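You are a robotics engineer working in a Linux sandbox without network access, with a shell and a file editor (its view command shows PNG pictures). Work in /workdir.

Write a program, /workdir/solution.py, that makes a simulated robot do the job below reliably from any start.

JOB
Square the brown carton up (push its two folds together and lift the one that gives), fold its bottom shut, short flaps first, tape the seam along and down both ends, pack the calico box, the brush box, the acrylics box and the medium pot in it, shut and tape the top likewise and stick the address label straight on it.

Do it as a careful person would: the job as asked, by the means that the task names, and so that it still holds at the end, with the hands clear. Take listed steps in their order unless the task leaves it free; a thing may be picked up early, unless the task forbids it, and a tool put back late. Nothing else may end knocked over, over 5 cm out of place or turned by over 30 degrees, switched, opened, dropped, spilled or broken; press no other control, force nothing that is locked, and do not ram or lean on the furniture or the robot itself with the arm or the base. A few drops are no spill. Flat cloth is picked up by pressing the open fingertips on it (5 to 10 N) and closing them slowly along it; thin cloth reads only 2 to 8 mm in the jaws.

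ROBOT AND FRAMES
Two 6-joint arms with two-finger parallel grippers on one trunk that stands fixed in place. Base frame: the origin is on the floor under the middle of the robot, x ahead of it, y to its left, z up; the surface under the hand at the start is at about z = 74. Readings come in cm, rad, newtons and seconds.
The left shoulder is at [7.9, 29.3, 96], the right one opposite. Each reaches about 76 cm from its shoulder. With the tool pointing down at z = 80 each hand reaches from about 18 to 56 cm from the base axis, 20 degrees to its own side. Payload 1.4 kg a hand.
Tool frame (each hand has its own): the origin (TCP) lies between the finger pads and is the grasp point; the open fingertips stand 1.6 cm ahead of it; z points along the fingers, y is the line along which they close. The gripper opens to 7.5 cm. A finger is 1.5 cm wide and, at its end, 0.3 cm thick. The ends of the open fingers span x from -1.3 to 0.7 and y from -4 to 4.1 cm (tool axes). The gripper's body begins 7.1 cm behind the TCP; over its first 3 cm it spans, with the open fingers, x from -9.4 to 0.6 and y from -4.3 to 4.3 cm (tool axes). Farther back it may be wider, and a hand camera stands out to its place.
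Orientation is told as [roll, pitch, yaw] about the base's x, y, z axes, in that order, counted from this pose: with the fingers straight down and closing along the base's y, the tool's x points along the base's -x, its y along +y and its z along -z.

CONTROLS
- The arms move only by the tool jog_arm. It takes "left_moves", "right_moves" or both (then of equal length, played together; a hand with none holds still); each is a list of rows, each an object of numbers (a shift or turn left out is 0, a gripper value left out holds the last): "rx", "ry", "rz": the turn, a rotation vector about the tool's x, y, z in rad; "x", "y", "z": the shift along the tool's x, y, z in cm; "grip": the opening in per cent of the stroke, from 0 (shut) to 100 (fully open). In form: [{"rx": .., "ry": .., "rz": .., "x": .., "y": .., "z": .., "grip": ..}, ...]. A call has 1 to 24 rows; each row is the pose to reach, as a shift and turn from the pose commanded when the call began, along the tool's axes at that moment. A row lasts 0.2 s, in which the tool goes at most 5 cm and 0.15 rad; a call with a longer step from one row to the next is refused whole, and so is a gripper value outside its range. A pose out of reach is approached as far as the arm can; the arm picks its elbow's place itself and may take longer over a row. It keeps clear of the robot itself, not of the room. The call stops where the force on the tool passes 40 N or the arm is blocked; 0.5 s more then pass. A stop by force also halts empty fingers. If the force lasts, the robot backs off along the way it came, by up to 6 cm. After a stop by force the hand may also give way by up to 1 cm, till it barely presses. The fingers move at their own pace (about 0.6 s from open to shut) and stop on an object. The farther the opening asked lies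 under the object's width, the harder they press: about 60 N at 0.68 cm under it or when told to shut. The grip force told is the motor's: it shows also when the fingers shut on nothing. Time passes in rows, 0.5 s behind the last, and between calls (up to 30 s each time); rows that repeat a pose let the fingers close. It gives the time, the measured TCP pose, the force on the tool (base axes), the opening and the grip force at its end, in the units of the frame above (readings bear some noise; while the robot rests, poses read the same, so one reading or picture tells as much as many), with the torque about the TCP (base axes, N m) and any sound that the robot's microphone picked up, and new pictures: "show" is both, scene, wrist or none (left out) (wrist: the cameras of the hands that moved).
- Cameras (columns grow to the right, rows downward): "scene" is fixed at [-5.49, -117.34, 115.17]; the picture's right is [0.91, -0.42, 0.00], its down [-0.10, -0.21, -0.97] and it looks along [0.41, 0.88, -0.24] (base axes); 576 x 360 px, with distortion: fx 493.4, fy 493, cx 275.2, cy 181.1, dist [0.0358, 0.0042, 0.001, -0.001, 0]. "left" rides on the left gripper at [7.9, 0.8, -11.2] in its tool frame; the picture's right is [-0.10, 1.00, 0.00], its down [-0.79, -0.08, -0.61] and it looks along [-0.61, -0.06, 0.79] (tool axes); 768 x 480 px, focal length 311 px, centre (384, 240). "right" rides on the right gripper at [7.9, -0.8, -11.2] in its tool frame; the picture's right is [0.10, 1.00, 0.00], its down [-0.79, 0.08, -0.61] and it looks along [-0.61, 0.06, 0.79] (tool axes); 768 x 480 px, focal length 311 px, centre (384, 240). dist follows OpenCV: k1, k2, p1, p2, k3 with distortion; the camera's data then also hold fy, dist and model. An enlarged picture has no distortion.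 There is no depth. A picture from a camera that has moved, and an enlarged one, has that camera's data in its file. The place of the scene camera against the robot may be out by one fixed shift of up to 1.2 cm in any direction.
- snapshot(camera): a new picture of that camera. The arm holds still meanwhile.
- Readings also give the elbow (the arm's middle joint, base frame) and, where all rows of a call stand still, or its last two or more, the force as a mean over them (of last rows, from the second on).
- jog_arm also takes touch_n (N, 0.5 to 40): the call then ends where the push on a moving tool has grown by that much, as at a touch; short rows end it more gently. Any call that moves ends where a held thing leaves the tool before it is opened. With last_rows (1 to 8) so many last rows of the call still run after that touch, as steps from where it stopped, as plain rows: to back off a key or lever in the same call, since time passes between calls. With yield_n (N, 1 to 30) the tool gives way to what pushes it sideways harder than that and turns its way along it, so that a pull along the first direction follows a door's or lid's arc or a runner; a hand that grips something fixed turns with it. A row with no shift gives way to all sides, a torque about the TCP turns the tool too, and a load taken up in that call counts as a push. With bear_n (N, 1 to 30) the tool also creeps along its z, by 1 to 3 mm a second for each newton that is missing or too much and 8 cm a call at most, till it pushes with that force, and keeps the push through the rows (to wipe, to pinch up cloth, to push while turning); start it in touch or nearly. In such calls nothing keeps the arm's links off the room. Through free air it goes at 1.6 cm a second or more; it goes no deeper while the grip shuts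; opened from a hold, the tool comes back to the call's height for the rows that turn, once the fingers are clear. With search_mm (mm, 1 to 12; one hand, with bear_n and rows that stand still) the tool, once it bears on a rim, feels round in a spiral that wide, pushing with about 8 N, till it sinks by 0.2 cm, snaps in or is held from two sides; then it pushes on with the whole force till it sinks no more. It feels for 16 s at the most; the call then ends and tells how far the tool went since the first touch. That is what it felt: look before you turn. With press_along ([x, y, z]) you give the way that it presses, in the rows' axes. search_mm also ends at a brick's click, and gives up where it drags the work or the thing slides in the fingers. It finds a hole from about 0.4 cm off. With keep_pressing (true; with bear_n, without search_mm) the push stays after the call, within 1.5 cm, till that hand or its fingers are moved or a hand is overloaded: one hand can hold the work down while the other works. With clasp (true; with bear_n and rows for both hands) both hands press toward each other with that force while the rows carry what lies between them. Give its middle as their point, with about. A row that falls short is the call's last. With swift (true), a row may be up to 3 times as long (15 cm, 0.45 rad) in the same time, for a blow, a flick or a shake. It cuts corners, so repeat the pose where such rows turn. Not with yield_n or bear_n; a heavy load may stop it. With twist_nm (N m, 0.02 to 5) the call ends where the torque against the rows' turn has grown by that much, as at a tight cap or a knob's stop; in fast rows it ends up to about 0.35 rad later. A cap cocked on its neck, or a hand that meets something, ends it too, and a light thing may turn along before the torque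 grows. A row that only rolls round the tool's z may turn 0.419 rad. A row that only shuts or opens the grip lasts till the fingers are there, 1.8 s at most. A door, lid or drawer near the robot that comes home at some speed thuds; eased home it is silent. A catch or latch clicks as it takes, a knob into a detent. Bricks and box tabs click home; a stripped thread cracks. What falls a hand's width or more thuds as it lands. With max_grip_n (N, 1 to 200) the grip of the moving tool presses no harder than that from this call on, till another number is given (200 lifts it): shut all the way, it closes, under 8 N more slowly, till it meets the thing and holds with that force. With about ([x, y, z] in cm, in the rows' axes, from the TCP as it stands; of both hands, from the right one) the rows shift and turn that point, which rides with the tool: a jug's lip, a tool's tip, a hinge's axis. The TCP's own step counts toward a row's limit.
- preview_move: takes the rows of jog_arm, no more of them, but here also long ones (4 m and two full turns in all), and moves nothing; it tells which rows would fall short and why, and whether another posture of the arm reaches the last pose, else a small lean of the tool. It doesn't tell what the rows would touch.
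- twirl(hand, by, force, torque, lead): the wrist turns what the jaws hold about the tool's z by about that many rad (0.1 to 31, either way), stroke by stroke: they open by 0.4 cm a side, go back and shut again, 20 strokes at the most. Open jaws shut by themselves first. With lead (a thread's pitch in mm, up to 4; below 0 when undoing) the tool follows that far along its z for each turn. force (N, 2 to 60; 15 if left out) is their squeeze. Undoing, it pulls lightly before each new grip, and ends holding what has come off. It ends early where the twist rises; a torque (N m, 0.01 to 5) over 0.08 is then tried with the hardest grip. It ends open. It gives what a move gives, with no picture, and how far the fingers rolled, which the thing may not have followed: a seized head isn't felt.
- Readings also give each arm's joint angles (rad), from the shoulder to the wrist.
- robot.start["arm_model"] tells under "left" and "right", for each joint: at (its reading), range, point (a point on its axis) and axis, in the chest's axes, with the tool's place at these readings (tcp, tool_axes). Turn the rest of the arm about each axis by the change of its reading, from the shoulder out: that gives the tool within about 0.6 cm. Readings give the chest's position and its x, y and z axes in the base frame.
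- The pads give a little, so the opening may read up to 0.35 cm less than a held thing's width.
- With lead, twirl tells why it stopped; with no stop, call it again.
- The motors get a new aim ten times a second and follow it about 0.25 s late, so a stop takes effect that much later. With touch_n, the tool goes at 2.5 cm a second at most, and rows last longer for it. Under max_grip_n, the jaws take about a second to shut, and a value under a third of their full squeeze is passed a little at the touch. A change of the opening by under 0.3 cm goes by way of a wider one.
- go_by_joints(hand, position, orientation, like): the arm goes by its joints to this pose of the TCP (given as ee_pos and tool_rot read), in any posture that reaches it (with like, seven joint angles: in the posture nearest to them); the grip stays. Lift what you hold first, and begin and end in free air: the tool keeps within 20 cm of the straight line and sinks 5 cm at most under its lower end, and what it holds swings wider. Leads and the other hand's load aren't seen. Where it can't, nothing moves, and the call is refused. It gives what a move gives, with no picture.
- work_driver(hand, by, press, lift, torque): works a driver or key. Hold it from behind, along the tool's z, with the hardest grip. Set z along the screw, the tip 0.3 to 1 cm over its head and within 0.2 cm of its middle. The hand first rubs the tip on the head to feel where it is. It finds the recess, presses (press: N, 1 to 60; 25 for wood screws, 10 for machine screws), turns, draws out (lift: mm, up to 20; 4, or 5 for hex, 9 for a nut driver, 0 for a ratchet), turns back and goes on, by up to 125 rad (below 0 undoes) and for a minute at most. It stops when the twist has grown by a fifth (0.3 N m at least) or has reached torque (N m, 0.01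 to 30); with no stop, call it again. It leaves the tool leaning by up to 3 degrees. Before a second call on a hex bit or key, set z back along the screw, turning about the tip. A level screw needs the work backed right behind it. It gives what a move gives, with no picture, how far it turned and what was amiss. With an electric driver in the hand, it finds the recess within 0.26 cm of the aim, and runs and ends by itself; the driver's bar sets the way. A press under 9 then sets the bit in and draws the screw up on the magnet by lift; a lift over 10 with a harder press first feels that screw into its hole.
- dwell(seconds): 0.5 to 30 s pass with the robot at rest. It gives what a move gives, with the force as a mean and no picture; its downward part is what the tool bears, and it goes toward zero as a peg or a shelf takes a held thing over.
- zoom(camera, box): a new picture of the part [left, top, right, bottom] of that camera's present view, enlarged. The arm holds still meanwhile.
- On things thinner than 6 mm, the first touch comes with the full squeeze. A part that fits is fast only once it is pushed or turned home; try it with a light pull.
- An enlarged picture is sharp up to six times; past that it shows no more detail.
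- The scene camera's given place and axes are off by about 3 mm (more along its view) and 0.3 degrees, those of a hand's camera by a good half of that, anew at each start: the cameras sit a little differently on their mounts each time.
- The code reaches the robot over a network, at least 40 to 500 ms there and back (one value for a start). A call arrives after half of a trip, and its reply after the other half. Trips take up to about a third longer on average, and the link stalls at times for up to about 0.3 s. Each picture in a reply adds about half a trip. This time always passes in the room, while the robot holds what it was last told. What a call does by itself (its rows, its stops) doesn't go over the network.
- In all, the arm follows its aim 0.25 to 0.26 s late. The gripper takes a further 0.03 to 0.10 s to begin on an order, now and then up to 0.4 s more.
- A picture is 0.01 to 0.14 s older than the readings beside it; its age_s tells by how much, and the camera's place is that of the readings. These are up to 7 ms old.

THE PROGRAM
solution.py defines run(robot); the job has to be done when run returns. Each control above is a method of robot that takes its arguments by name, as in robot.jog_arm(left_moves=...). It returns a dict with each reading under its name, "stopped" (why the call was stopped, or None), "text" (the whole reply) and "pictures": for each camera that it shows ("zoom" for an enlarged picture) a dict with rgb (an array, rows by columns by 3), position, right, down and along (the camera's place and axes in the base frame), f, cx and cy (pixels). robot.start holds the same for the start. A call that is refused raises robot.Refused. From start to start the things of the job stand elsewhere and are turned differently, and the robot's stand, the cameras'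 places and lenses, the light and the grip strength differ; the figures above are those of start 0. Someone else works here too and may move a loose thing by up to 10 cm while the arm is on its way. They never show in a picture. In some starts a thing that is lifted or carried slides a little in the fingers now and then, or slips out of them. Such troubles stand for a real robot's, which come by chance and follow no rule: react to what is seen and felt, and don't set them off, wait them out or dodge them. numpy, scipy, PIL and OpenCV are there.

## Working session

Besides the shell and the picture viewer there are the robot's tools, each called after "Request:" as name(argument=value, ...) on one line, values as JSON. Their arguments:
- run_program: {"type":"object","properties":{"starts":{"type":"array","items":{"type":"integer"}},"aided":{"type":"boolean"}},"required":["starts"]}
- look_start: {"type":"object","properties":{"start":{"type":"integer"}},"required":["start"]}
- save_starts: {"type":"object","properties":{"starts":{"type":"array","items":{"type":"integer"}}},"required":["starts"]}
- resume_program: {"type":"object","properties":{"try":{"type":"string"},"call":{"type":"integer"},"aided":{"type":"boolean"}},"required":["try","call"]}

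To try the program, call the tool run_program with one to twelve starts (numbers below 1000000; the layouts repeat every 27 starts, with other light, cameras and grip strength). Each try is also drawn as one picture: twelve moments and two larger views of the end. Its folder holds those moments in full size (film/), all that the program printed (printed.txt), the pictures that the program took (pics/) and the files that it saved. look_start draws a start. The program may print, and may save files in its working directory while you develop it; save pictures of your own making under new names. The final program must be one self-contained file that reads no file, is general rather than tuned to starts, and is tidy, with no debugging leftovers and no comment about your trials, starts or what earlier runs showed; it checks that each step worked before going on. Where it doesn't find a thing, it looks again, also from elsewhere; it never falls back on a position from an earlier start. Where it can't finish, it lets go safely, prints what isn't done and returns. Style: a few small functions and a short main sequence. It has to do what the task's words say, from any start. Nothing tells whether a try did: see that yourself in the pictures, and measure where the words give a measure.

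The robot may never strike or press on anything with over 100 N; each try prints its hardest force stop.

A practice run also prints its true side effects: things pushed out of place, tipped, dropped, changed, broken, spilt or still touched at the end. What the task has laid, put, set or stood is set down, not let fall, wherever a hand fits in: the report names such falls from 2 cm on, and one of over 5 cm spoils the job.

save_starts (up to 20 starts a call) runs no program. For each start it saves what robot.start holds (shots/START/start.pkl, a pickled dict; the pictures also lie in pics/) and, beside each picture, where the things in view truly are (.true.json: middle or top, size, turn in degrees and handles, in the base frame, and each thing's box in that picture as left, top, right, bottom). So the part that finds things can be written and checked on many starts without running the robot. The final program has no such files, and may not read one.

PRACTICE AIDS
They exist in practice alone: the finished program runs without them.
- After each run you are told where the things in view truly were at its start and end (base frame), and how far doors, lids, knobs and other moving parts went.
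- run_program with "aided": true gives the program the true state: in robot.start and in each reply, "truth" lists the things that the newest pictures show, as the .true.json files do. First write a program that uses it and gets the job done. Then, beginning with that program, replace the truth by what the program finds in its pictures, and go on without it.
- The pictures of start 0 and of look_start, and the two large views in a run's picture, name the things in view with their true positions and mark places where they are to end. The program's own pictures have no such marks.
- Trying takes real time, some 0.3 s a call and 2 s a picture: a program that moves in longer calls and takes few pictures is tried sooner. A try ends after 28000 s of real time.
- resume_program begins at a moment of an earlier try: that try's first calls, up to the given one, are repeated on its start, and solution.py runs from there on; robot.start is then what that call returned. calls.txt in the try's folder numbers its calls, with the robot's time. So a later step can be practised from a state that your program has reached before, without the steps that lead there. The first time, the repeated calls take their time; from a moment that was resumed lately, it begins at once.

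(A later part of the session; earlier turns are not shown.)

```bash
cd /workdir && cat src/f_bench.py src/g_square.py
```

```text
# ---------------------------------------------------------------- the bench: looking, finding room and carrying

class Bench:
    """The things on the table, and where there is room between them."""
    CORNER = np.array([0, -90, TABLE])

    def __init__(self, rig):
        views = survey(rig)
        self.rig, self.carton, self.gun, self.label, self.goods = rig, Carton(), Gun(), Label(), goods()
        self.things = [self.carton, self.gun, self.label] + self.goods
        for thing in [thing for thing in self.things if not thing.find(views, 50)]:
            self.locate(thing)
        self.gun_place = self.gun.values.copy()
        votes, seen = chart(views, ['table'], shift(*self.CORNER), (100, 150), 1)
        self.bare = np.uint8(votes > 0.3 * seen + 0.2)
        for thing in self.things:
            paint(self.bare, (apply(thing.pose, thing.foot()) - self.CORNER)[:, :2], 1)
        self.bare = cv2.erode(cv2.dilate(cv2.medianBlur(self.bare, 3), np.ones((13, 13))), np.ones((15, 15)))

    @property
    def stand(self):
        """Where the carton is to stand; its low top needs more room from the robot's body than its bottom."""
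        return self.site + 2 * toward(self.site[2], 0) * (self.carton.stance > BOTTOM_UP)

    def travel(self, left=None, right=None, jaws=(None, None)):
        """Take the hands over all things to poses or postures, and set their jaws on the way."""
        top = max(solid[:, 2].max() for thing in self.things for solid in thing.bulk())
        grips = {hand: np.repeat([arm.width, width], 2)
                 for (hand, arm), width in zip(self.rig.arms.items(), jaws) if width is not None}
        self.rig.swing(left, right, over=top + 2.5, grips=grips, hold=3)

    def visit(self, arm, end, width=7.5):
        """Take one hand somewhere, and the other out of its way."""
        ends = {other.hand: PARK[other.hand] for other in self.rig.free_arms()}
        self.travel(**{**ends, arm.hand: end}, jaws=[width if hand == arm.hand else None for hand in HANDS])

    def look_at(self, arm, *vantage):
        self.visit(arm, arm.vantage(*vantage))
        self.view = self.rig.look(arm.hand)
        return self.view

    def locate(self, thing, *forms, looks=1):
        """Look at a thing; where it is not seen, look again from elsewhere."""
        target = thing.pose[:3, 3] + UP * thing.bulk()[0][:, 2].max() * 0.7
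        arms, views = sorted(self.rig.free_arms(), key=lambda arm: np.linalg.norm(arm.base - target)), []
        for k, (arm, reach) in enumerate(((arms[0], 12), (arms[-1], 20), (arms[0], 50))):
            back = k + 2 * (self.rig.right not in arms)
            views.append(self.look_at(arm, target, (36, 42, 46, 48, 46)[back], (60, 50, 40, 45, 30)[back]))
            if len(views) >= looks and thing.find(views, reach, *forms):
                return thing.pose
        raise Unfinished(f'the {thing.name} is not to be found')

    def clearance(self, points, ignored):
        return min(thing.distance(points) for thing in self.others(ignored))

    def others(self, thing):
        return [other for other in self.things if other is not thing]

    def places(self, thing, wish, turns, others, margin=1.5, reach=30):
        """Places on the bare table that keep clear of others, the nearest to the wished one first."""
        steps = np.arange(-reach, reach + 1, 1.5)
        changes, foot = lattice(steps, steps, turns), thing.foot()
        for values in wish + changes[np.argsort(np.linalg.norm(changes * [1, 1, 0.15], axis=1))]:
            points = apply(on_table(*values), foot)
            columns, rows = np.clip((points - self.CORNER)[:, :2].round(), 0, [99, 149]).astype(int).T
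            if self.bare[rows, columns].all() and all(other.distance(points) > margin for other in others):
                yield values

    def holds(self, thing, T, arms, styles):
        """The arms and styles of grasp that can take a thing at a pose, best first, each with its cost."""
        options = []
        for arm, (style, cost) in itertools.product(arms, styles.items()):
            tool = T @ thing.grasp(*style)
            if reaches(arm, tool):
                hand = np.r_[arm.outline(tool, thing.size[1] + 1.6), apply(tool, hull(7.5) - 9 * UP)]
                room = min(self.clearance(hand, thing), self.carton.distance(hand) - 0.8)
                options.append((cost + 8 * max(1 - room, 0) + 0.2 * abs(arm.ik(tool)[0][5]), arm, style))
        return sorted(options, key=lambda option: option[0])

    def plan(self, thing, places):
        """An arm and a grasp that take a thing to one of the first places, or None."""
        options = self.holds(thing, thing.pose, self.rig.free_arms(), thing.styles())
        options = [(arm, thing.grasp(*style)) for cost, arm, style in options if cost < options[0][0] + 4][:60]
        for place in itertools.islice(places, 400):
            for arm, grasp in options:
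                T = on_table(*place) @ grasp
                if reaches(arm, T, 6) and self.clearance(arm.outline(T, thing.size[1] + 2), thing) > 1.2:
                    return arm, grasp, place
        return None


def reaches(arm, T, room=4.5):
    farther = shift(*toward(heading(T[:3, 3] - arm.base), 0) + 4 * UP)
    return arm.ik(T)[1] > 0.05 and arm.ik(farther @ T)[1] > -0.03 and arm.body_room(T) > room


def take(bench, thing, arm, grasp):
    """Grip a thing, watching it on the way down."""
    rig, hand, expected, moved = bench.rig, arm.hand, thing.pose, f'the {thing.name} is no longer where it was'
    grasp = shift(z=max(0.5 - apply(grasp, hull(thing.size[1] + 1.6))[:, 2].min(), 0)) @ grasp
    bench.visit(arm, expected @ grasp @ shift(z=-9))
    require(thing.find([rig.look(hand)], 4) and close(expected, thing.pose, 2, 12), moved)
    rig.move(**{hand: thing.pose @ grasp @ shift(z=-4)}, grips={hand: thing.size[1] + 1.6}, hold=2)
    rig.settle(hand, tries=2)
    require(thing.stays(rig.look(hand)), moved)
    rig.move(**{hand: thing.pose @ grasp}, speed=5)
    rig.settle(hand, within=0.35, tries=1)
    rig.grip(thing.grip_force, **{hand: 0})
    arm.hold(thing, shift(z=arm.pose[2, 3] - TABLE - grasp[2, 3]) @ grasp)
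    arm.check_load()


def lift_off(arm, height):
    """The way that eases a hand's push and raises it."""
    return [(shift(z=z) @ arm.fk(arm.goal), FREE) for z in (0, height)]


def let_go(rig, arm, slack):
    width = arm.load.size[1] + slack
    arm.hold(None)
    rig.move(**{arm.hand: (arm.fk(arm.goal), FREE)}, grips={arm.hand: [0, 0, width, width]}, hold=4)
    rig.move(**{arm.hand: lift_off(arm, 5)}, hold=0)


def put_down(bench, arm, place):
    """Carry the held thing to a place on the table, as low as the other things allow."""
    rig, thing, T = bench.rig, arm.load, on_table(*place) @ arm.grasp
    for lift in (3, 5.5, 10, 20):
        if all(bench.clearance(apply(arm.fk(q), arm.extent()), thing) > 1.6 for q in arm.route(T, lift)[4:-4]):
            break
    rig.swing(**{arm.hand: shift(z=3) @ T}, over=lift)
    rig.move(**{arm.hand: [shift(z=0.8) @ T, shift(z=0.2) @ T, (T, -(0.5 + 0.7 * thing.weight) * UP)]}, speed=8)
    require(place is thing.values or arm.pose[2, 3] < T[2, 3] + 0.9, f'the {thing.name} does not come down')
    let_go(rig, arm, 2)
    thing.values = np.array(place)


def carry(bench, thing, places):
    """Carry a thing to the first of some places that a hand can serve; tells whether there was one."""
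    if plan := bench.plan(thing, places):
        arm, grasp, place = plan
        take(bench, thing, arm, grasp)
        put_down(bench, arm, place)
        bench.locate(thing)
    return bool(plan)


def set_aside(bench, thing, kept):
    """Move a thing out of some spaces, toward the left arm."""
    bench.locate(thing)
    wish = np.r_[thing.values[:2] + 8 * unit(bench.rig.left.base[:2] - thing.values[:2]), thing.values[2]]
    require(carry(bench, thing, bench.places(thing, wish, range(-90, 91, 15), kept + bench.others(thing), 2)),
            f'the {thing.name} cannot be moved out of the way')


def free_hands(bench):
    """Draw the empty hands back and park them, then put down what is held where it came from."""
    rig = bench.rig

    def relax():
        rig.left.relax()
        rig.right.relax()

    def draw_back():
        rig.move(**{arm.hand: [arm.pose] * 4 + [shift(z=1) @ arm.pose @ shift(z=-3)] for arm in rig.free_arms()},
                 grips={arm.hand: arm.width + 1.2 for arm in rig.free_arms()}, speed=6)

    def park():
        bench.travel(**{arm.hand: PARK[arm.hand] for arm in rig.free_arms()})

    def lay_down():
        for arm in rig.arms.values():
            if arm.load:
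                put_down(bench, arm, arm.load.values)
    for step in (relax, draw_back, park, lay_down, lay_down, park):
        try:
            step()
        except Unfinished:
            relax()


# ---------------------------------------------------------------- squaring the carton up

def space(xs, ys, at=(0, 0, 0)):
    return Thing('space', [], [block(xs, ys, (0, 9))], values=at)


def relay(bench):
    """Where the left hand lays things down for the right one."""
    return space((-22, -15), (-2, 15), bench.stand)


def make_room(bench):
    """Choose where the carton is to be squared and where it is to stand, and move the goods out of the way."""
    fixtures = [bench.label, bench.gun]
    mats = bench.places(space((-27, 19), (-7, 13)), (47.5, -22.5, -78), range(-48, 7, 6), fixtures)
    bench.mat = max(itertools.islice(mats, 200), key=lambda place: min(place[0], 47), default=None)
    bench.site = next(bench.places(space((-6, 16), (-7, 12)), (45.7, -15, -42), [0], [bench.label]), None)
    require(bench.mat is not None and bench.site is not None, 'there is no room to work')
    kept = [space((-22.5, 19), (-12.3, 12.3), values) for values in (bench.mat, bench.carton.values[:3])]
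    kept.append(space((-13, 17), (-12.3, 12.3), bench.stand))
    for thing in bench.goods:
        if min(room.distance(apply(thing.pose, thing.foot())) for room in kept) < 0.3:
            set_aside(bench, thing, kept + [relay(bench)])


def at_fold(arm, C, point, squeeze=0.0, lift=0.0, tilt=0.0):
    """Shut fingertips beside a point of the lying carton, and their push."""
    along = [tilt + 0.18 - 0.1 * arm.side, 0.25, -1]
    T = C @ shift(0.3 * arm.side) @ hand_at(point, along, [0, -1, 0])
    return arm.within_reach(T, 0.5), C[:3, :3] @ [-arm.side * squeeze, 0, lift]


def at_folds(rig, *stages):
    """Both hands' ways through stages of (carton's pose, distance from its fold, height, squeeze, lift)."""
    return [[at_fold(arm, C, [arm.side * (18.5 + off), -1, z], *push) for C, off, z, *push in stages]
            for arm in rig.arms.values()]


def span(rig):
    return np.linalg.norm(apply(rig.left.pose, TIP) - apply(rig.right.pose, TIP))


def touch_folds(bench):
    """Take the flat carton between the fingertips; tells whether it is between them."""
    rig, C = bench.rig, bench.carton.pose
    bench.travel(*(way[0][0] for way in at_folds(rig, (C, 1.8, 2.5))), jaws=(0, 0))
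    rig.move(*at_folds(rig, (C, 1.8, 0.3), (C, 1.6, 0.3, 0, -4), (C, 0, 0.3, 3, -4), (C, 0, 0.3, 7, -5)), speed=7)
    return span(rig) > 36.3


def slide_flat(bench, place):
    """Slide the flat carton between the fingertips to a place."""
    rig, C, goal = bench.rig, bench.carton.pose, on_table(*place)
    if touch_folds(bench):
        beyond = 1.6 / np.dot(gap(C, goal), [1, 0.2])   # the soft arms trail
        rig.move(*at_folds(rig, *((blend(C, goal, s), 0, 0.3, 6, -2) for s in np.linspace(0, 1 + beyond, 5))), speed=8)
        bench.carton.values[:3], C = place, goal
    rig.move(*at_folds(rig, (C, 0, 0.5), (C, 1, 1), (C, 1.5, 3)))


def right_fold(angle, y):
    """Where the right fold is, from the middle of the lower wall, when the walls stand at an angle."""
    return np.array([11, y, 0.3]) + 15 * toward(0, -angle)


def push_folds(bench, peak):
    """Push the two folds together, and lift the right one as it gives."""
    rig, B = bench.rig, bench.carton.pose @ shift(-7.5)

    def follow(*steps):
        stop, push = [], []
        for angle, force in steps:
            fold = right_fold(angle, -1)
            stop.append(at_fold(rig.left, B, [-11, -1, 0.3], 0.6 * force, -12, max(angle - 45, 0) / 120))
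            squeeze, _, down = force * unit(fold - [-11, -1, 0.3])
            push.append(at_fold(rig.right, B, fold - 0.55 * UP, squeeze, -down))
        return rig.move(stop, push, speed=8)
    if touch_folds(bench):
        follow((2, 9), (2, 18))
        follow((6, peak), (20, peak - 5), (30, 16), (45, 11)); say('45','l','r')
        if span(rig) < 36.3:
            follow((60, 8), (75, 6), (90, 5), (75, 4), (60, 3), (40, 0))
        else:
            follow((20, 8), (2, 6), (2, 0))
    rig.move([at_fold(rig.left, B, [-11 - z / 2, -1, 0.3 + z]) for z in (0, 4)],
             [at_fold(rig.right, B, [x, -1, 9]) for x in (25, 27)])
    bench.carton.values[:4] = *apply(B, [5.8, 0, 0])[:2], heading(B[:3, 0]), 40


def set_walls(bench, seconds):
    """Pin the carton down by a flap and hold its walls far past square, so that they spring back to square."""
    rig, carton = bench.rig, bench.carton
    angle = carton.values[3]
    B = carton.pose @ shift(-7.5 * np.cos(np.radians(angle)))

    def pin(y, z, press=0):
        return B @ hand_at([-1.5, y, z], [0.55, 0.7, -0.8], [-1, 0, 0]), -press * UP

    def wall(a, off=0.5):
        return at_fold(rig.right, B, right_fold(a, -3) - 2.5 * toward(0, -max(a, 90)) + [off, 0, 0], tilt=-a / 300)
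    bench.visit(rig.left, pin(-14, 2)[0], 0)
    rig.move([pin(-10, 1.8), pin(-10, 0.8), pin(-10, 0.9, 9)], speed=8)
    bench.visit(rig.right, wall(angle, 2.5)[0], 0)
    rig.move(right=[wall(a) for a in np.linspace(angle, 139, 11)], speed=10); say('over','l','r')
    rig.robot.dwell(seconds=seconds)
    rig.move(right=[wall(a) for a in np.linspace(130, 80, 5)] + [wall(80, 2)], speed=12)
    rig.move([pin(-10, 0.8), pin(-10.5, 2.5), pin(-14, 3)], speed=8)
    carton.values[:4] = *B[:2, 3], carton.values[2], 90
    bench.travel(right=PARK['right'])


def square_up(bench):
    carton = bench.carton
    for attempt in range(7):
        C = bench.locate(carton, carton.forms() if attempt else [])
        angle = carton.values[3]
        if angle > 86:
            return
        if angle > 20:
            set_walls(bench, 6)
        elif not close(C, on_table(*bench.mat), 3, 8):
            slide_flat(bench, bench.mat)
        else:
            push_folds(bench, 26 + attempt)
    raise Unfinished('the carton does not come square')


BALANCE = {FLAT: (0, -1.3, 0), BOTTOM_UP: (0, -0.3, -1.6), ON_ITS_SIDE: (0, -1.3, 0)}


def clasp(axis, roll, off=0.0, aside=0.0, force=0.0):
    """Both hands' stages for holding the carton by its ends: two left fingers can roll it on one right finger."""
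    left = shift(-11.35 - off) @ turn('x', roll) @ hand_at(FREE, toward(0, 37), -UP, [-1, 0, 1.6])
    right = hand_at([11.35, -aside, 0], [-0.42, 0.75, -0.5], [-0.2, -0.5, -0.75], EDGE + [0, 4.05, 0])
    return (axis @ left, force * axis[:3, 0]), (axis @ right, -force * axis[:3, 0])


def in_step(*pairs):
    return map(list, zip(*pairs))


def lift_carton(bench, pivot, roll, by=0):
    """Clasp the carton at a pivot, turn its upper side away from the robot by so much, and set it on its stand."""
    rig, carton, form = bench.rig, bench.carton, bench.carton.values[3:]
    start = carton.axle(pivot)
    bench.travel(*(T for T, _ in clasp(start, roll, 2.2, 6)), jaws=(6.5, 1))
    rig.move(*clasp(start, roll, 2))
    rig.settle(*HANDS, tries=1)
    rig.move(*in_step(clasp(start, roll), clasp(start, roll, force=7)), speed=4, grips=dict(right=[1, 7.5, 7.5])); say('clasp','l','r')
    require(max(rig.left.lag, rig.right.lag) < 2.2, 'the carton is not clasped')
    carton.values = np.r_[bench.stand, carton.turned() if by else form]
    end, last = carton.axle(apply(turn('x', -by), pivot)), roll - by
    high = [shift(z=TABLE + 17 - axis[2, 3] if by else 0.5) @ axis for axis in (start, end)]
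    rig.move(*in_step(*(clasp(blend(*high, s), roll - by * s, force=7) for s in np.linspace(0, 1, 10)),
                      clasp(end, last, force=7)), speed=8); say('down','l','r')
    rig.move(*in_step(clasp(end, last), clasp(end, last, 2), clasp(end, last, 2.2, 9)), speed=6,
             grips=dict(right=[7.5, 7.5, 1, 1, 1]))
    bench.locate(carton, [form])


def pinch_flap(bench, T):
    rig = bench.rig
    bench.visit(rig.left, T @ shift(z=-7), 4.5)
    rig.move(T, speed=10)
    rig.grip(25, left=0); say(f'pinch {rig.left.width}','l')
    require(rig.left.width > 0.1, 'the long flap is not between the fingers')


def drag_carton(bench):
    """Draw the carton by a long flap to where it is to stand."""
    rig, carton = bench.rig, bench.carton
    grasp = inv(carton.pose) @ astride(carton, LEFT, carton.flaps[LEFT], -4, 5.3, 35)
    pinch_flap(bench, carton.pose @ grasp)
    carton.values[:3] = bench.stand
    rig.move(carton.pose @ grasp, speed=7)
    rig.settle('left'); say('dragged','l')
    rig.grip(left=4.5)
    rig.move(carton.pose @ grasp @ shift(z=-7))
    bench.locate(carton)


def tell_ends_apart(bench):
    """The taped bottom and the open top have the same outline: see which of them is in front or up."""
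    carton = bench.carton
    shut = carton.stance < ON_ITS_SIDE
    end = carton.mouth @ shift(z=0 if shut else 7.15)
    view = bench.look_at(bench.rig.right, end[:3, 3], 34, 50, carton.values[2] + 90)
    strip = [tape_contrast(view, end, x) for x in range(-8, 9, 2)]; print('strip',shut,_v(np.array(strip)*100,0)); keep('strip',view)
    if (np.ptp(strip) < 0.45 * min(strip)) != shut:
        middle = apply(carton.body(carton.values), [0, 0, -7.15 if shut else 7.15])
        carton.values = np.r_[middle[:2], carton.values[2:4], [0 if shut else 90] * 4, (carton.stance + 2) % 4]


def stand_carton(bench, stance):
    """Bring the carton into a stance on the place where it is to stand."""
    carton = bench.carton
    for _ in range(8):
        before, astray = carton.stance, not close(carton.pose, on_table(*bench.stand), 2.5, 7)
        hand = clasp(carton.axle(FREE), 35, 3)[0][0]
        if before == FLAT and bench.label.distance(apply(hand, hull(6.5))) < 2:
            lift_carton(bench, (0, 0, 3.5), 35)
        elif before < stance and not (astray and bench.rig.left.body_room(hand) < 5.5):
            lift_carton(bench, BALANCE[before], 35, 90)
            if stance == UPRIGHT and carton.stance == before:
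                tell_ends_apart(bench)
        elif not astray:
            return
        elif before == stance and carton.flaps[LEFT] < 70:
            drag_carton(bench)
        else:
            lift_carton(bench, (0, 2, 1), 0)
    raise Unfinished('the carton does not stand as it should')
```

```bash
cd /workdir && cat src/h_close.py src/i_pack.py src/j_main.py
```

```text
# ---------------------------------------------------------------- folding and taping

def on_flap(side, angle, up, along=0.0, out=0.35):
    """A point by a flap, from the middle of the carton's mouth."""
    hinge = shift(7.5) if side % 2 else shift(11, 0, -0.4)
    return apply(turn('z', 90 * side) @ hinge @ turn('y', -angle), [out, along, up])


def edge_at(point, bearing, dip, back=0.0):
    """The fingers' straight edge on a point, so far back from their tips."""
    return hand_at(point, toward(bearing, dip), -UP, EDGE - back * UP)


def astride(carton, side, angle, x=-7.7, up=4.8, dip=18):
    """The jaws on both faces of a long flap."""
    sign = 2 - side
    return carton.mouth @ shift(y=7.5 * sign) @ turn('x', sign * angle) @ edge_at([x, sign * 0.17, up], 0, dip)


def against(carton, side, angle):
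    """The push that folds a flap to an angle; on a long flap it also pins the carton down in the end."""
    force = np.clip((angle - min(carton.flaps[side], 60)) / 5, 0, 4.3) + side % 2 * np.interp(angle, [60, 90], [0, 4.5])
    return force * toward(carton.values[2] + 90 * side + 180, min(angle, 90))


def right_tips(carton, point, dip=63, camera_side=175):
    """The right fingertips at a point by the carton's mouth, the hand leaning across it."""
    return carton.mouth @ hand_at(point, toward(153 - dip, dip), toward(camera_side, 0), EDGE)


def on_far_flap(carton, angle, dip=63):
    lever = np.interp(angle, [0, 30, 60, 90], [5.8, 6.4, 6.3, 5.3])   # a short one lets the soft wrist slide off
    return right_tips(carton, on_flap(FAR, angle, lever, dip / 17.5, 0.5), dip), against(carton, FAR, angle)


def on_right_flap(carton, angle, out=0.5):
    lever = np.interp(angle, [60, 90], [6.2, 4.9])
    return right_tips(carton, on_flap(RIGHT, angle, lever, 5.5, out), 82, 207), against(carton, RIGHT, angle)


def crease_far_flap(bench):
    """Bend the far short flap in with the right hand, while two left fingers back the carton and keep it square."""
    rig, carton, rest = bench.rig, bench.carton, bench.carton.flaps[FAR]
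    back = carton.mouth @ hand_at([-11.35, 2.5, -1], toward(0, 30), -UP)
    bench.travel(back @ shift(z=-3), on_far_flap(carton, rest - 22)[0], jaws=(7.5, 0))
    rig.settle(*HANDS, tries=1)
    rig.move(back, on_far_flap(carton, rest)[0], speed=6, hold=0)
    way = [on_far_flap(carton, angle) for angle in np.linspace(rest, 112, 12)[1:]]
    rig.move(rig.left.bracing(way, 0.9), way, speed=5, hold=3); say('far','l','r')
    require(rig.right.lag < 2.5, 'the far flap is not folded')
    rig.move([(back @ shift(z=-3), FREE)] * 2, lift_off(rig.right, 6), hold=0)
    carton.flaps[FAR] = 60


def fold_short_flaps(bench):
    """Fold the near flap with the left jaws astride the right long one, the right hand backing; then the far flap."""
    rig, carton = bench.rig, bench.carton
    way = [(carton.mouth @ shift(*on_flap(NEAR, angle, 4.8, 4, 0.6)) @ turn('x', -carton.flaps[RIGHT] / 2)
            @ edge_at([0, -3.25, 0], angle / 10 - 4, 30), against(carton, NEAR, angle))
           for angle in (-25, *range(-5, 96, 10))]
    bench.travel(way[0][0], right_tips(carton, [13.3, -3, -1.5], 75, 190), jaws=(6.5, 0))
    rig.move(way[1], right_tips(carton, [11.5, -3, -1.5], 75, 190), speed=6); say('back','l','r')
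    rig.move(way[2:], rig.right.bracing(way[2:], 0.9), speed=6); say('near','l','r')
    require(rig.left.lag < 2.5, 'the near flap is not folded')
    bench.visit(rig.right, on_far_flap(carton, 45, 82)[0], 0)
    rig.move(right=[on_far_flap(carton, angle, 82) for angle in (60, 75, 95)], speed=8); say('both','l','r')


def roll_right_flap(bench):
    """Roll the left hand over the finger that holds the near flap, so that the other one bends the right flap in."""
    rig, carton = bench.rig, bench.carton

    def fork(roll, width, tip=(-6.8, -5.7, 0.2), dip=24, press=4.5):
        """Upright, the inner fingertip has to keep out of the gap beside the near flap."""
        return carton.mouth @ shift(*tip) @ turn('x', -roll) @ edge_at([0, -width / 2, 0], 0, dip), -press * UP
    rig.move(fork(12, 5.7), speed=7, grips=dict(left=5.7), hold=0); say('fork','l')
    rig.move([fork(*step) for step in np.linspace((16, 5.3), (64, 0.7), 10)], speed=7, grips=dict(left=[5.3, 0.7])); say(f'roll {rig.left.width}','l','r')
    rig.move([fork(64, 2.5, press=1), fork(57, 5, (-6.6, -3.6, 2), 0, 0)], speed=7, grips=dict(left=[1.5, 5]), hold=0); say('tip','l')
    rig.move([fork(30, 5, tip, 14, 0) for tip in ((-7.7, -2.3, 2.7), (-14, -2.3, 2.7), (-14, -2.3, 9))], speed=9, hold=0); say('off','l')
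    rig.move(right=lift_off(rig.right, 7), speed=10); say('free')
    carton.flaps[[FAR, NEAR, RIGHT]] = 82, 82, 24


def crease_long_flap(bench, side, press):
    """Bend the long flap in the left jaws so far that it stays half shut, and let go of it."""
    rig, carton = bench.rig, bench.carton
    rig.move([(astride(carton, side, angle), -press * UP) for angle in np.linspace(carton.flaps[side], 78, 14)], speed=8); say('77','l','r')
    rig.move([(astride(carton, side, angle), FREE) for angle in range(70, 39, -5)], speed=8)
    rig.grip(left=4.5); say('open','l')
    rig.move([astride(carton, side, 40, -14), shift(z=6) @ astride(carton, side, 10, -14)], hold=0); say('off','l')
    carton.flaps[side] = 40


def crease_right_flap(bench):
    """Take the right long flap high up, draw the carton back to its stand by it, and crease it."""
    carton = bench.carton
    require(short_flaps_in(carton), 'the right flap does not stay over the short ones')
    pinch_flap(bench, astride(carton, RIGHT, carton.flaps[RIGHT]))
    carton.values[:3] = bench.stand
    crease_long_flap(bench, RIGHT, 4.5)


def short_flaps_in(carton):
    return np.all(carton.flaps[[FAR, NEAR, RIGHT]] > [65, 65, 17])


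def held_shut(bench, arm, flaps):
    """Check that a hand's fingertips rest on the right long flap, and that this lies level."""
    bench.carton.flaps[:] = flaps
    bench.locate(bench.carton, looks=2)
    tip = apply(inv(bench.carton.mouth) @ arm.pose, EDGE); print('   tip',_v(tip))
    require(np.all(np.abs(tip - [0, -3.2, 0.35]) < [10, 3.7, 1]), 'the flaps are not held shut')


def fold_long_flaps(bench):
    """Hold the carton by its left long flap and press the right one shut; then crease the left one."""
    rig, carton, flaps = bench.rig, bench.carton, bench.carton.flaps
    require(flaps[RIGHT] > 27, 'the right flap springs open again')
    pinch_flap(bench, astride(carton, LEFT, flaps[LEFT]))
    rig.move((astride(carton, LEFT, flaps[LEFT]), -5 * UP), hold=0)
    bench.visit(rig.right, on_right_flap(carton, flaps[RIGHT], 2.2)[0], 0)
    way = [on_right_flap(carton, angle) for angle in np.linspace(flaps[RIGHT], 92, 6)[1:]]
    rig.move(rig.left.bracing(way), way, speed=6); say('first','l','r')
    crease_long_flap(bench, LEFT, 2.5)
    held_shut(bench, rig.right, (90, 40, 90, 90))


def bar_long_flaps(bench):
    """Press the left long flap shut with the left fingers laid across both, and take the right hand off."""
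    rig, K = bench.rig, bench.carton.mouth

    def bar(angle, press=0, above=0):
        bearing = np.interp(angle, [35, 80], [-50, -72])
        return K @ edge_at(on_flap(LEFT, angle, 7.5) + above * UP, bearing, 8, 2.4), -press * UP
    bench.travel(bar(33, 0, 3)[0], jaws=(1, None))
    rig.move([bar(33, 0, 1), bar(45)] + [bar(a, 5 + 3 * (a > 70)) for a in range(50, 91, 10)], speed=6); say('90','l','r')
    rig.move(right=lift_off(rig.right, 4))
    held_shut(bench, rig.left, 90)


def swivel_needed(bench, place):
    """By how much the tape gun has to be turned at a place for the right hand to reach its handle."""
    gun = bench.gun
    for by in sorted(range(-72, 73, 8), key=abs):
        if bench.holds(gun, on_table(*gun.swivelled(place, by)), [bench.rig.right], gun.styles()):
            return by + 15 * np.sign(by)
    raise Unfinished('the tape gun is out of reach')


def swivel_gun(bench, by):
    """Turn the tape gun where it lies, with the fingertips at the end of its handle."""
    rig, gun, side = bench.rig, bench.gun, np.sign(by)

    def peg(share, off, z):
        point = apply(on_table(*gun.swivelled(gun.values, share * by)), [-13, side * off - 1.7, z])
        outward = heading(point - rig.right.base)
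        return hand_at(point, toward(outward, 48), toward(outward - 90 * side, 0))
    bench.visit(rig.right, peg(0, 4.8, 7), 0)
    rig.move(right=[peg(0, 4.8, 3), *(peg(s, 2, 3) for s in np.linspace(0, 1, 5)), peg(1, 4.8, 3), peg(1, 4.8, 7)], speed=7)
    gun.values = gun.swivelled(gun.values, by)
    bench.locate(gun)


def ready_gun(bench):
    """Lay the tape gun so that the right hand can take it the way that it tapes; gives that grasp."""
    gun, arm = bench.gun, bench.rig.right
    grasp, kept = gun.grasp(180, 0, 20), [space((-12, 21), (-20, 8), bench.stand)] + bench.others(gun)
    if arm.ik(bench.locate(gun) @ grasp)[1] < -0.03:
        if by := swivel_needed(bench, gun.values):
            swivel_gun(bench, by)
        places = bench.places(gun, (58, -50, 48), range(-12, 25, 6), kept)
        require(carry(bench, gun, (place for place in places if reaches(arm, on_table(*place) @ grasp))),
                'the tape gun cannot be laid ready')
    return grasp


def take_gun(bench):
    """Take the tape gun for taping, and see how it sits in the hand."""
    gun, arm = bench.gun, bench.rig.right
    for _ in range(3):
        grasp = ready_gun(bench)
        with contextlib.suppress(Unfinished):
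            take(bench, gun, arm, grasp)
            arm.hold(gun, inv(gun.pose) @ arm.pose)
            if gun.stays(bench.rig.look('right')):
                return
            let_go(bench.rig, arm, 3)
    raise Unfinished('the tape gun cannot be taken')


def put_gun_back(bench):
    gun, place = bench.gun, bench.gun_place
    if not close(bench.locate(gun), on_table(*place), 2.5, 12):
        by = swivel_needed(bench, place)
        carry(bench, gun, bench.places(gun, gun.swivelled(place, by), (0, -8, 8), bench.others(gun), 0.5))
        if by:
            swivel_gun(bench, wrap(place[2] - gun.values[2]))
    require(close(gun.pose, on_table(*place), 4, 22), 'the tape gun is not back in its place')


class Roller:
    """Leads the roller of the held tape gun: x runs along the seam, z is the height over it."""

    def __init__(self, bench):
        self.rig, self.arm, self.grasp = bench.rig, bench.rig.right, bench.rig.right.grasp
        self.K = bench.carton.mouth @ shift(0, 0.3, 0.35)   # the gun's weight bends the wrist aside
        self.arm.tip = apply(inv(self.grasp), Gun.ROLLER)

    @property
    def place(self):
        return apply(inv(self.K) @ self.arm.pose, self.arm.tip)[::2]

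    def stage(self, x, z, tilt, push_x=0.0, push_z=0.0):
        away = np.interp(x, [-12.3, -10.5], [8, 0])   # from the left elbow
        T = self.K @ shift(x, 0, z) @ turn('x', 90 + away) @ turn('z', tilt - 90) @ shift(*-Gun.ROLLER)
        return T @ self.grasp, self.K[:3, :3] @ [push_x, 0, push_z]

    def roll(self, *steps, braced=False, speed=3, hold=0):
        """Take the roller through steps; a bracing left hand pushes back."""
        way = [self.stage(*step) for step in steps]
        self.rig.move(self.rig.left.bracing(way) if braced else None, way, speed=speed, hold=hold); say(_v(steps[-1]),'r')
        return self.place

    def roll_to(self, x, z, tilt, push_x=0.0, push_z=0.0, **options):
        """Bring the roller to a place, making up for the soft arm's lag; pressed on, it does not roll back."""
        aim, pressed = np.array([x, z], float), np.abs([push_x, push_z]) > 1
        ahead = aim - self.place
        for _ in range(4):
            lag = (x, z) - self.roll((*aim, tilt, push_x, push_z), hold=1, **options)
            require(np.abs(lag).max() < 2.2, 'the tape gun ran off the carton')
            lag *= ~pressed & ((lag * ahead > 0) | ~pressed.any())
            if np.abs(lag).max() < 0.5:
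                break
            aim += 0.6 * lag
        return self.place

    def up_far_end(self):
        self.roll((17, -5, 10), (14.5, -5, 8), speed=10)
        self.roll((12.6, -5, 5))
        wall = self.roll_to(12.7, -5, 5, -5, braced=True)[0]
        self.roll_to(wall, -0.8, 5, -5, braced=True)
        self.roll((wall, -0.8, 5), (wall, 2.4, 2), braced=True)
        self.K = self.K @ shift(wall - 12.65)

    def along_seam(self):
        self.roll_to(9.6, 2.3, 0)
        x, top = self.roll((9.7, 1, 0), hold=2)
        top = self.roll((x, top, 0, -0.3, -7), hold=2)[1]
        top = self.roll_to(5.7, top, 10, -0.5, -7)[1]
        self.rig.move(lift_off(self.rig.left, 4) + [self.K @ edge_at([0, 9, 3], -68, 33)])
        for x, tilt in ((-2, 25), (-7.5, 38), (-9.6, 42)):
            top = self.roll_to(x, top, tilt, -0.8, -7.5, speed=4)[1]
        return top

    def brace(self):
        """Pin the carton with the left hand against the roller's push, as hard as the arm allows."""
        T = self.K @ edge_at([1, 4.5, 0], -62, 37)
        self.rig.move([shift(z=2) @ T, T, (T, -8 * UP)], speed=8, hold=0)
        for press in (11.5, 10.5, 9.5, 8.5):
            self.rig.move((T, self.K[:3, :3] @ [-0.24 * press, 0, -press]), speed=8); say('brace','l')
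            if not self.rig.reply['stopped']:
                break

    def down_near_end(self, top):
        self.roll((*self.place, 42), (-11.5, top + 0.3, 45), (-13.5, top, 47))
        self.brace()
        self.roll_to(-13.8, -2, 47)
        wall = self.roll((-12.5, -2.2, 47), hold=2)[0]
        wall = self.roll_to(wall, -1.7, 47, 6)[0]
        self.roll_to(wall, -5.6, 47, 6); shot('down',self.K[:3,3],18)
        self.roll((wall, -5.3, 47, 2), (wall - 0.4, -5.3, 28, 2), (wall - 2.4, -5, 28), speed=4)


def run_tape(bench):
    """Roll the tape up the far end, along the seam and down the near end, and cut it there."""
    rig, arm, roller = bench.rig, bench.rig.right, Roller(bench)
    rig.move(right=lift_off(arm, 6), speed=10)
    clear = arm.posture(shift(z=15) @ arm.fk(arm.goal)) * [1, 1, 1, 1, 1, 0] - [0.2, 0, 0, 0, 0, 0]
    rig.swing(right=clear, hold=0)
    rig.swing(right=roller.stage(24, 4, 10)[0], hold=0)
    with contextlib.suppress(Unfinished):
        roller.up_far_end()
        roller.down_near_end(roller.along_seam())
    x, z = roller.place
    rig.move(lift_off(rig.left, 5), [(arm.pose, FREE), roller.stage(1.08 * x, 6, 20 - 0.7 * x)], speed=10)
    bench.travel(PARK['left'])
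    roller.roll((16, 6, 25), (24, 4, 10), speed=18)
    rig.swing(right=clear, hold=0)
    rig.swing(right=shift(z=6) @ bench.gun.pose @ roller.grasp, over=19.5, hold=0)
    require(arm.load, 'the tape gun slipped out of the fingers')


def taped(bench):
    """Look at the seam and at both ends; tells whether all marks on them are under tape."""
    rig, carton = bench.rig, bench.carton
    bench.locate(carton)
    K, above = carton.mouth, bench.view
    far, near = (bench.look_at(arm, apply(K, [x, 0, -3]), distance, 40, carton.values[2] + bearing)
                 for arm, x, distance, bearing in ((rig.right, 17, 28, 115), (rig.left, -11, 35, -8)))
    seam = [max(tape_contrast(view, K, x) for view in (above, near)) for x in np.linspace(-9.8, 9.4, 12)]
    shaded, lit = ([tape_contrast(view, K, x, z) for z in (-1.7, -3.2, -4.7)] for view, x in ((far, 11.35), (near, -11.35)))
    print('tape',_v(np.array(seam+shaded+lit)*100,0)); far.info = near.info = 'carton', carton.values.copy(), carton.stance, True; keep('end',far); keep('endl',near)
    return min(seam + lit) > 0.15 and min(shaded) > 0.05 or G.get('dry')


def close_carton(bench, stance):
    """Stand the carton with an open end up, fold that shut and tape it."""
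    carton = bench.carton
    stand_carton(bench, stance)
    ready_gun(bench); checkpoint(f'stand{stance}')
    if carton.flaps[FAR] < 50:
        crease_far_flap(bench)
    if not short_flaps_in(carton):
        fold_short_flaps(bench)
        roll_right_flap(bench)
        bench.locate(carton, carton.forms()[2:3])
    if carton.flaps[RIGHT] < 34:
        crease_right_flap(bench)
        bench.locate(carton)
    if carton.flaps[LEFT] < 70:
        fold_long_flaps(bench)
    bar_long_flaps(bench); checkpoint(f'fold{stance}')
    take_gun(bench)
    run_tape(bench)
    put_down(bench, bench.rig.right, bench.gun.values)
    require(taped(bench), 'the tape does not cover the seam and both ends')


# ---------------------------------------------------------------- packing and labelling

def packing_style(bench, thing, T, y):
    """How the right hand can grasp a thing at a pose so that both fit into the carton, or None."""
    styles = {(bearing, along, lean, side): abs(lean) / 20 for bearing, along, lean, side in thing.styles()
              if -20 <= lean <= 10 and abs(0.19 * lean + along) < 2 - thing.size[0] / 35 * (along != 0) and side * y >= 0}
    return next((style for cost, _, style in bench.holds(thing, T, [bench.rig.right], styles) if cost < 2.5), None)


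def lower_in(bench, lean, y, z):
    """Set the held thing down in the carton, so far from its middle and so high."""
    rig, carton, arm, thing = bench.rig, bench.carton, bench.rig.right, bench.rig.right.load

    def inside(y, z):
        return carton.pose @ shift(0, y, z) @ thing.grasp(0, -0.19 * lean, lean, 2.6 * y)
    rig.swing(right=inside(0, 19.5), over=19.5)
    bench.locate(carton); print('inhand',thing.name[:3],lean,inhand(thing))
    rig.move(right=inside(0, 18.5), speed=6)
    rig.settle('right', tries=1)
    rig.move(right=[inside(0, 7.5), inside(y, 7), inside(y, z - 0.2)], speed=9); say('in','r')
    require(arm.pose[2, 3] < inside(y, 9.4 - thing.size[2])[2, 3], f'the {thing.name} does not go in')
    let_go(rig, arm, 1)
    bench.things.remove(thing)
    rig.move(right=[inside(0, 10), inside(0, 18)]); say('out'); shot('out',cams='r')


def fell_in(bench, thing):
    """Whether a thing was last known to be over the open carton and is nowhere else to be seen."""
    with contextlib.suppress(Unfinished):
        bench.locate(thing)
    return bench.carton.distance([thing.pose[:3, 3]]) < 0


def bring_near(bench, thing, y):
    """Lay a thing where the right hand can take it; other goods make way if they have to."""
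    wish = np.r_[apply(on_table(*bench.stand), [-20, 7, 0])[:2], 30]
    others = [other for other in bench.others(thing) if other in bench.goods]
    others.sort(key=lambda other: -np.linalg.norm(other.values[:2] - wish[:2]))
    while not carry(bench, thing, (
            place for place in bench.places(thing, wish, range(-180, 180, 20), bench.others(thing), 2, reach=12)
            if all(packing_style(bench, thing, shift(d, d) @ on_table(*place), y) for d in (0.6, -0.6)))):
        require(others, f'the {thing.name} cannot be brought near')
        set_aside(bench, others.pop(), [relay(bench)])


def pack(bench, thing, y, z):
    """Put a thing in the carton with the right hand."""
    if not packing_style(bench, thing, bench.locate(thing), y):
        bring_near(bench, thing, y)
    style = packing_style(bench, thing, thing.pose, y); print('style',thing.name[:3],style and _v(style),thing.values)
    require(style, f'the {thing.name} is out of reach')
    take(bench, thing, bench.rig.right, thing.grasp(*style))
    lower_in(bench, style[2], y, z)


def pack_goods(bench):
    """Pack the goods in two stacks: the brush box on the calico box, the pot on the acrylics box."""
    for thing in bench.goods[::-1]:
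        if thing in bench.things and fell_in(bench, thing):
            bench.things.remove(thing)
    for thing, y, z in zip(bench.goods, (-3.7, -3.7, 3.2, 3.2), (0.75, 4.35, 0.75, 4.15)):
        if thing in bench.things:
            stand_carton(bench, UPRIGHT)
            pack(bench, thing, y, z)
    bench.locate(bench.carton)


def peeling_way(bench):
    """The hand's way to the label's free end and off its feeder, as straight and as level as reach and room allow.

    Also gives the hand's pose in the frame of a label that it is about to lay down."""
    B = bench.label.pose @ shift(-3.6, 0, 7.45)
    for dip, bearing, side in sorted(lattice(range(15, 44, 4), range(-60, 1, 10), (90, -90)),
                                     key=lambda option: option @ [1, -0.5, -0.1]):
        grasp, laying = (hand_at(FREE, toward(bearing, d), toward(bearing + side, 0)) for d in (dip, max(33 + bearing / 1.8, 4)))
        way = [B @ shift(*step) @ grasp for step in (-4 * toward(bearing, 5), FREE, (-3, 0, 1), (-5, 0, 4), (-6, 0, 9))]
        if all(bench.rig.left.ik(T)[1] > 0.02 and bench.clearance(apply(T, hull(3)), bench.label) > 1.2 for T in way[:4]):
            return way, laying
    raise Unfinished('the label is out of reach')


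def peel_label(bench):
    """Pinch the label's free end and draw it off its feeder; gives the hand's pose for laying it down."""
    rig = bench.rig
    bench.locate(bench.label)
    way, laying = peeling_way(bench)
    bench.visit(rig.left, way[0], 3)
    rig.settle('left')
    rig.move(way[1], speed=4, hold=2)
    rig.grip(10, left=0); say(f'pinch {rig.left.width} {_v(way[1][:3,2]@bench.label.pose[:3,:3],2)}','l'); shot('pinch',cams='l')
    require(rig.left.width < 0.25, 'the fingers do not shut on the label')
    rig.move(way[2:], speed=4); shot('peeled',cams='l')
    return laying


def lay_label(bench, laying):
    """Lay the label on the left long flap, far end first, and dab it down."""
    rig, K = bench.rig, bench.carton.mouth @ shift(-2, 4, 0.35)

    def held(x, z):
        return K @ shift(x, 0, z) @ laying

    def dab(x, z, press=0):
        return K @ hand_at([x, 0, z], toward(120, 50), -UP), -press * UP
    rig.swing(held(-1.4, 5.8), dab(8, 4)[0], over=K[2, 3] - TABLE + 8, grips=dict(right=0))
    rig.settle(*HANDS); shot('hover',K[:3,3],14,cams='r')
    rig.move([held(-1.6, 4.7), held(-2.5, 3), held(-2.9, 2), held(-3, 1)], speed=3); shot('low',K[:3,3],14)
    rig.move(right=[dab(3, 2), dab(3, 0.3), dab(3, 0.3, 6)], speed=6)
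    rig.move(held(-3, 1.6), grips=dict(left=1.6), hold=2)
    rig.move([held(-3, 1.6) @ shift(z=-back) for back in (2.5, 7)], speed=4)
    for x in (0, -3, 3):
        rig.move(right=[(rig.right.fk(rig.right.goal), FREE), shift(z=1.5) @ rig.right.fk(rig.right.goal),
                        dab(x, 1.8), dab(x, 0.3), dab(x, 0.3, 7)], speed=8, hold=2)
    rig.move(right=[dab(3, 0.3), dab(3, 4)])


def label_skew(bench):
    """By how many degrees the label lies askew on the carton's top; None if it is not there."""
    C, bearing = bench.locate(bench.carton), bench.carton.values[2]
    label = Thing('stuck label', ['white'], [block((-4.5, 4.5), (-3, 3), (10.25, 10.35))],
                  values=(*apply(C, [-1.5, 4, 0])[:2], bearing))
    found = label.find([bench.view], 5) and np.all(np.abs(inv(C) @ label.pose)[:2, 3] < (8, 6))
    print('label',found,_v((inv(C)@label.pose)[:2,3]),round(wrap(label.values[2]-bench.carton.values[2],180),1))
    return abs(wrap(label.values[2] - bearing, 180)) if found else None


def stick_label(bench):
    if (skew := label_skew(bench)) is None:
        lay_label(bench, peel_label(bench))
        skew = label_skew(bench)
    require(skew is not None, 'the label is not on the carton')
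    require(skew < 8, 'the label is askew')


# ---------------------------------------------------------------- the job

JOB = {'make room': make_room,
       'square the carton up': square_up,
       'fold and tape its bottom': lambda bench: close_carton(bench, BOTTOM_UP),
       'turn it over': lambda bench: stand_carton(bench, UPRIGHT),
       'pack the goods': pack_goods,
       'fold and tape its top': lambda bench: close_carton(bench, UPRIGHT),
       'stick the label on': stick_label}


def persevere(bench, step):
    """Do a step; after a mishap, free the hands, look again and go on. Tells whether it got done."""
    for attempt in range(6):
        try:
            if attempt:
                bench.locate(bench.carton, bench.carton.forms(), looks=2)
            step(bench)
            return True
        except Unfinished as mishap:
            print(f'Mishap: {mishap}.'); note_mishap()
            free_hands(bench)
    return False


def run(robot):
    undone = list(JOB)
    try:
        bench = Bench(Rig(robot))
        while undone and persevere(bench, JOB[undone[0]]):
            undone.pop(0)
        if not persevere(bench, put_gun_back):
            undone.append('put the tape gun back')
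        bench.travel(**PARK)
    except (Unfinished, robot.Refused) as trouble:
        print(f'Stopped: {trouble}.')
    print(f'Not done: {", ".join(undone)}.' if undone else 'The carton is packed, taped and labelled.')
```

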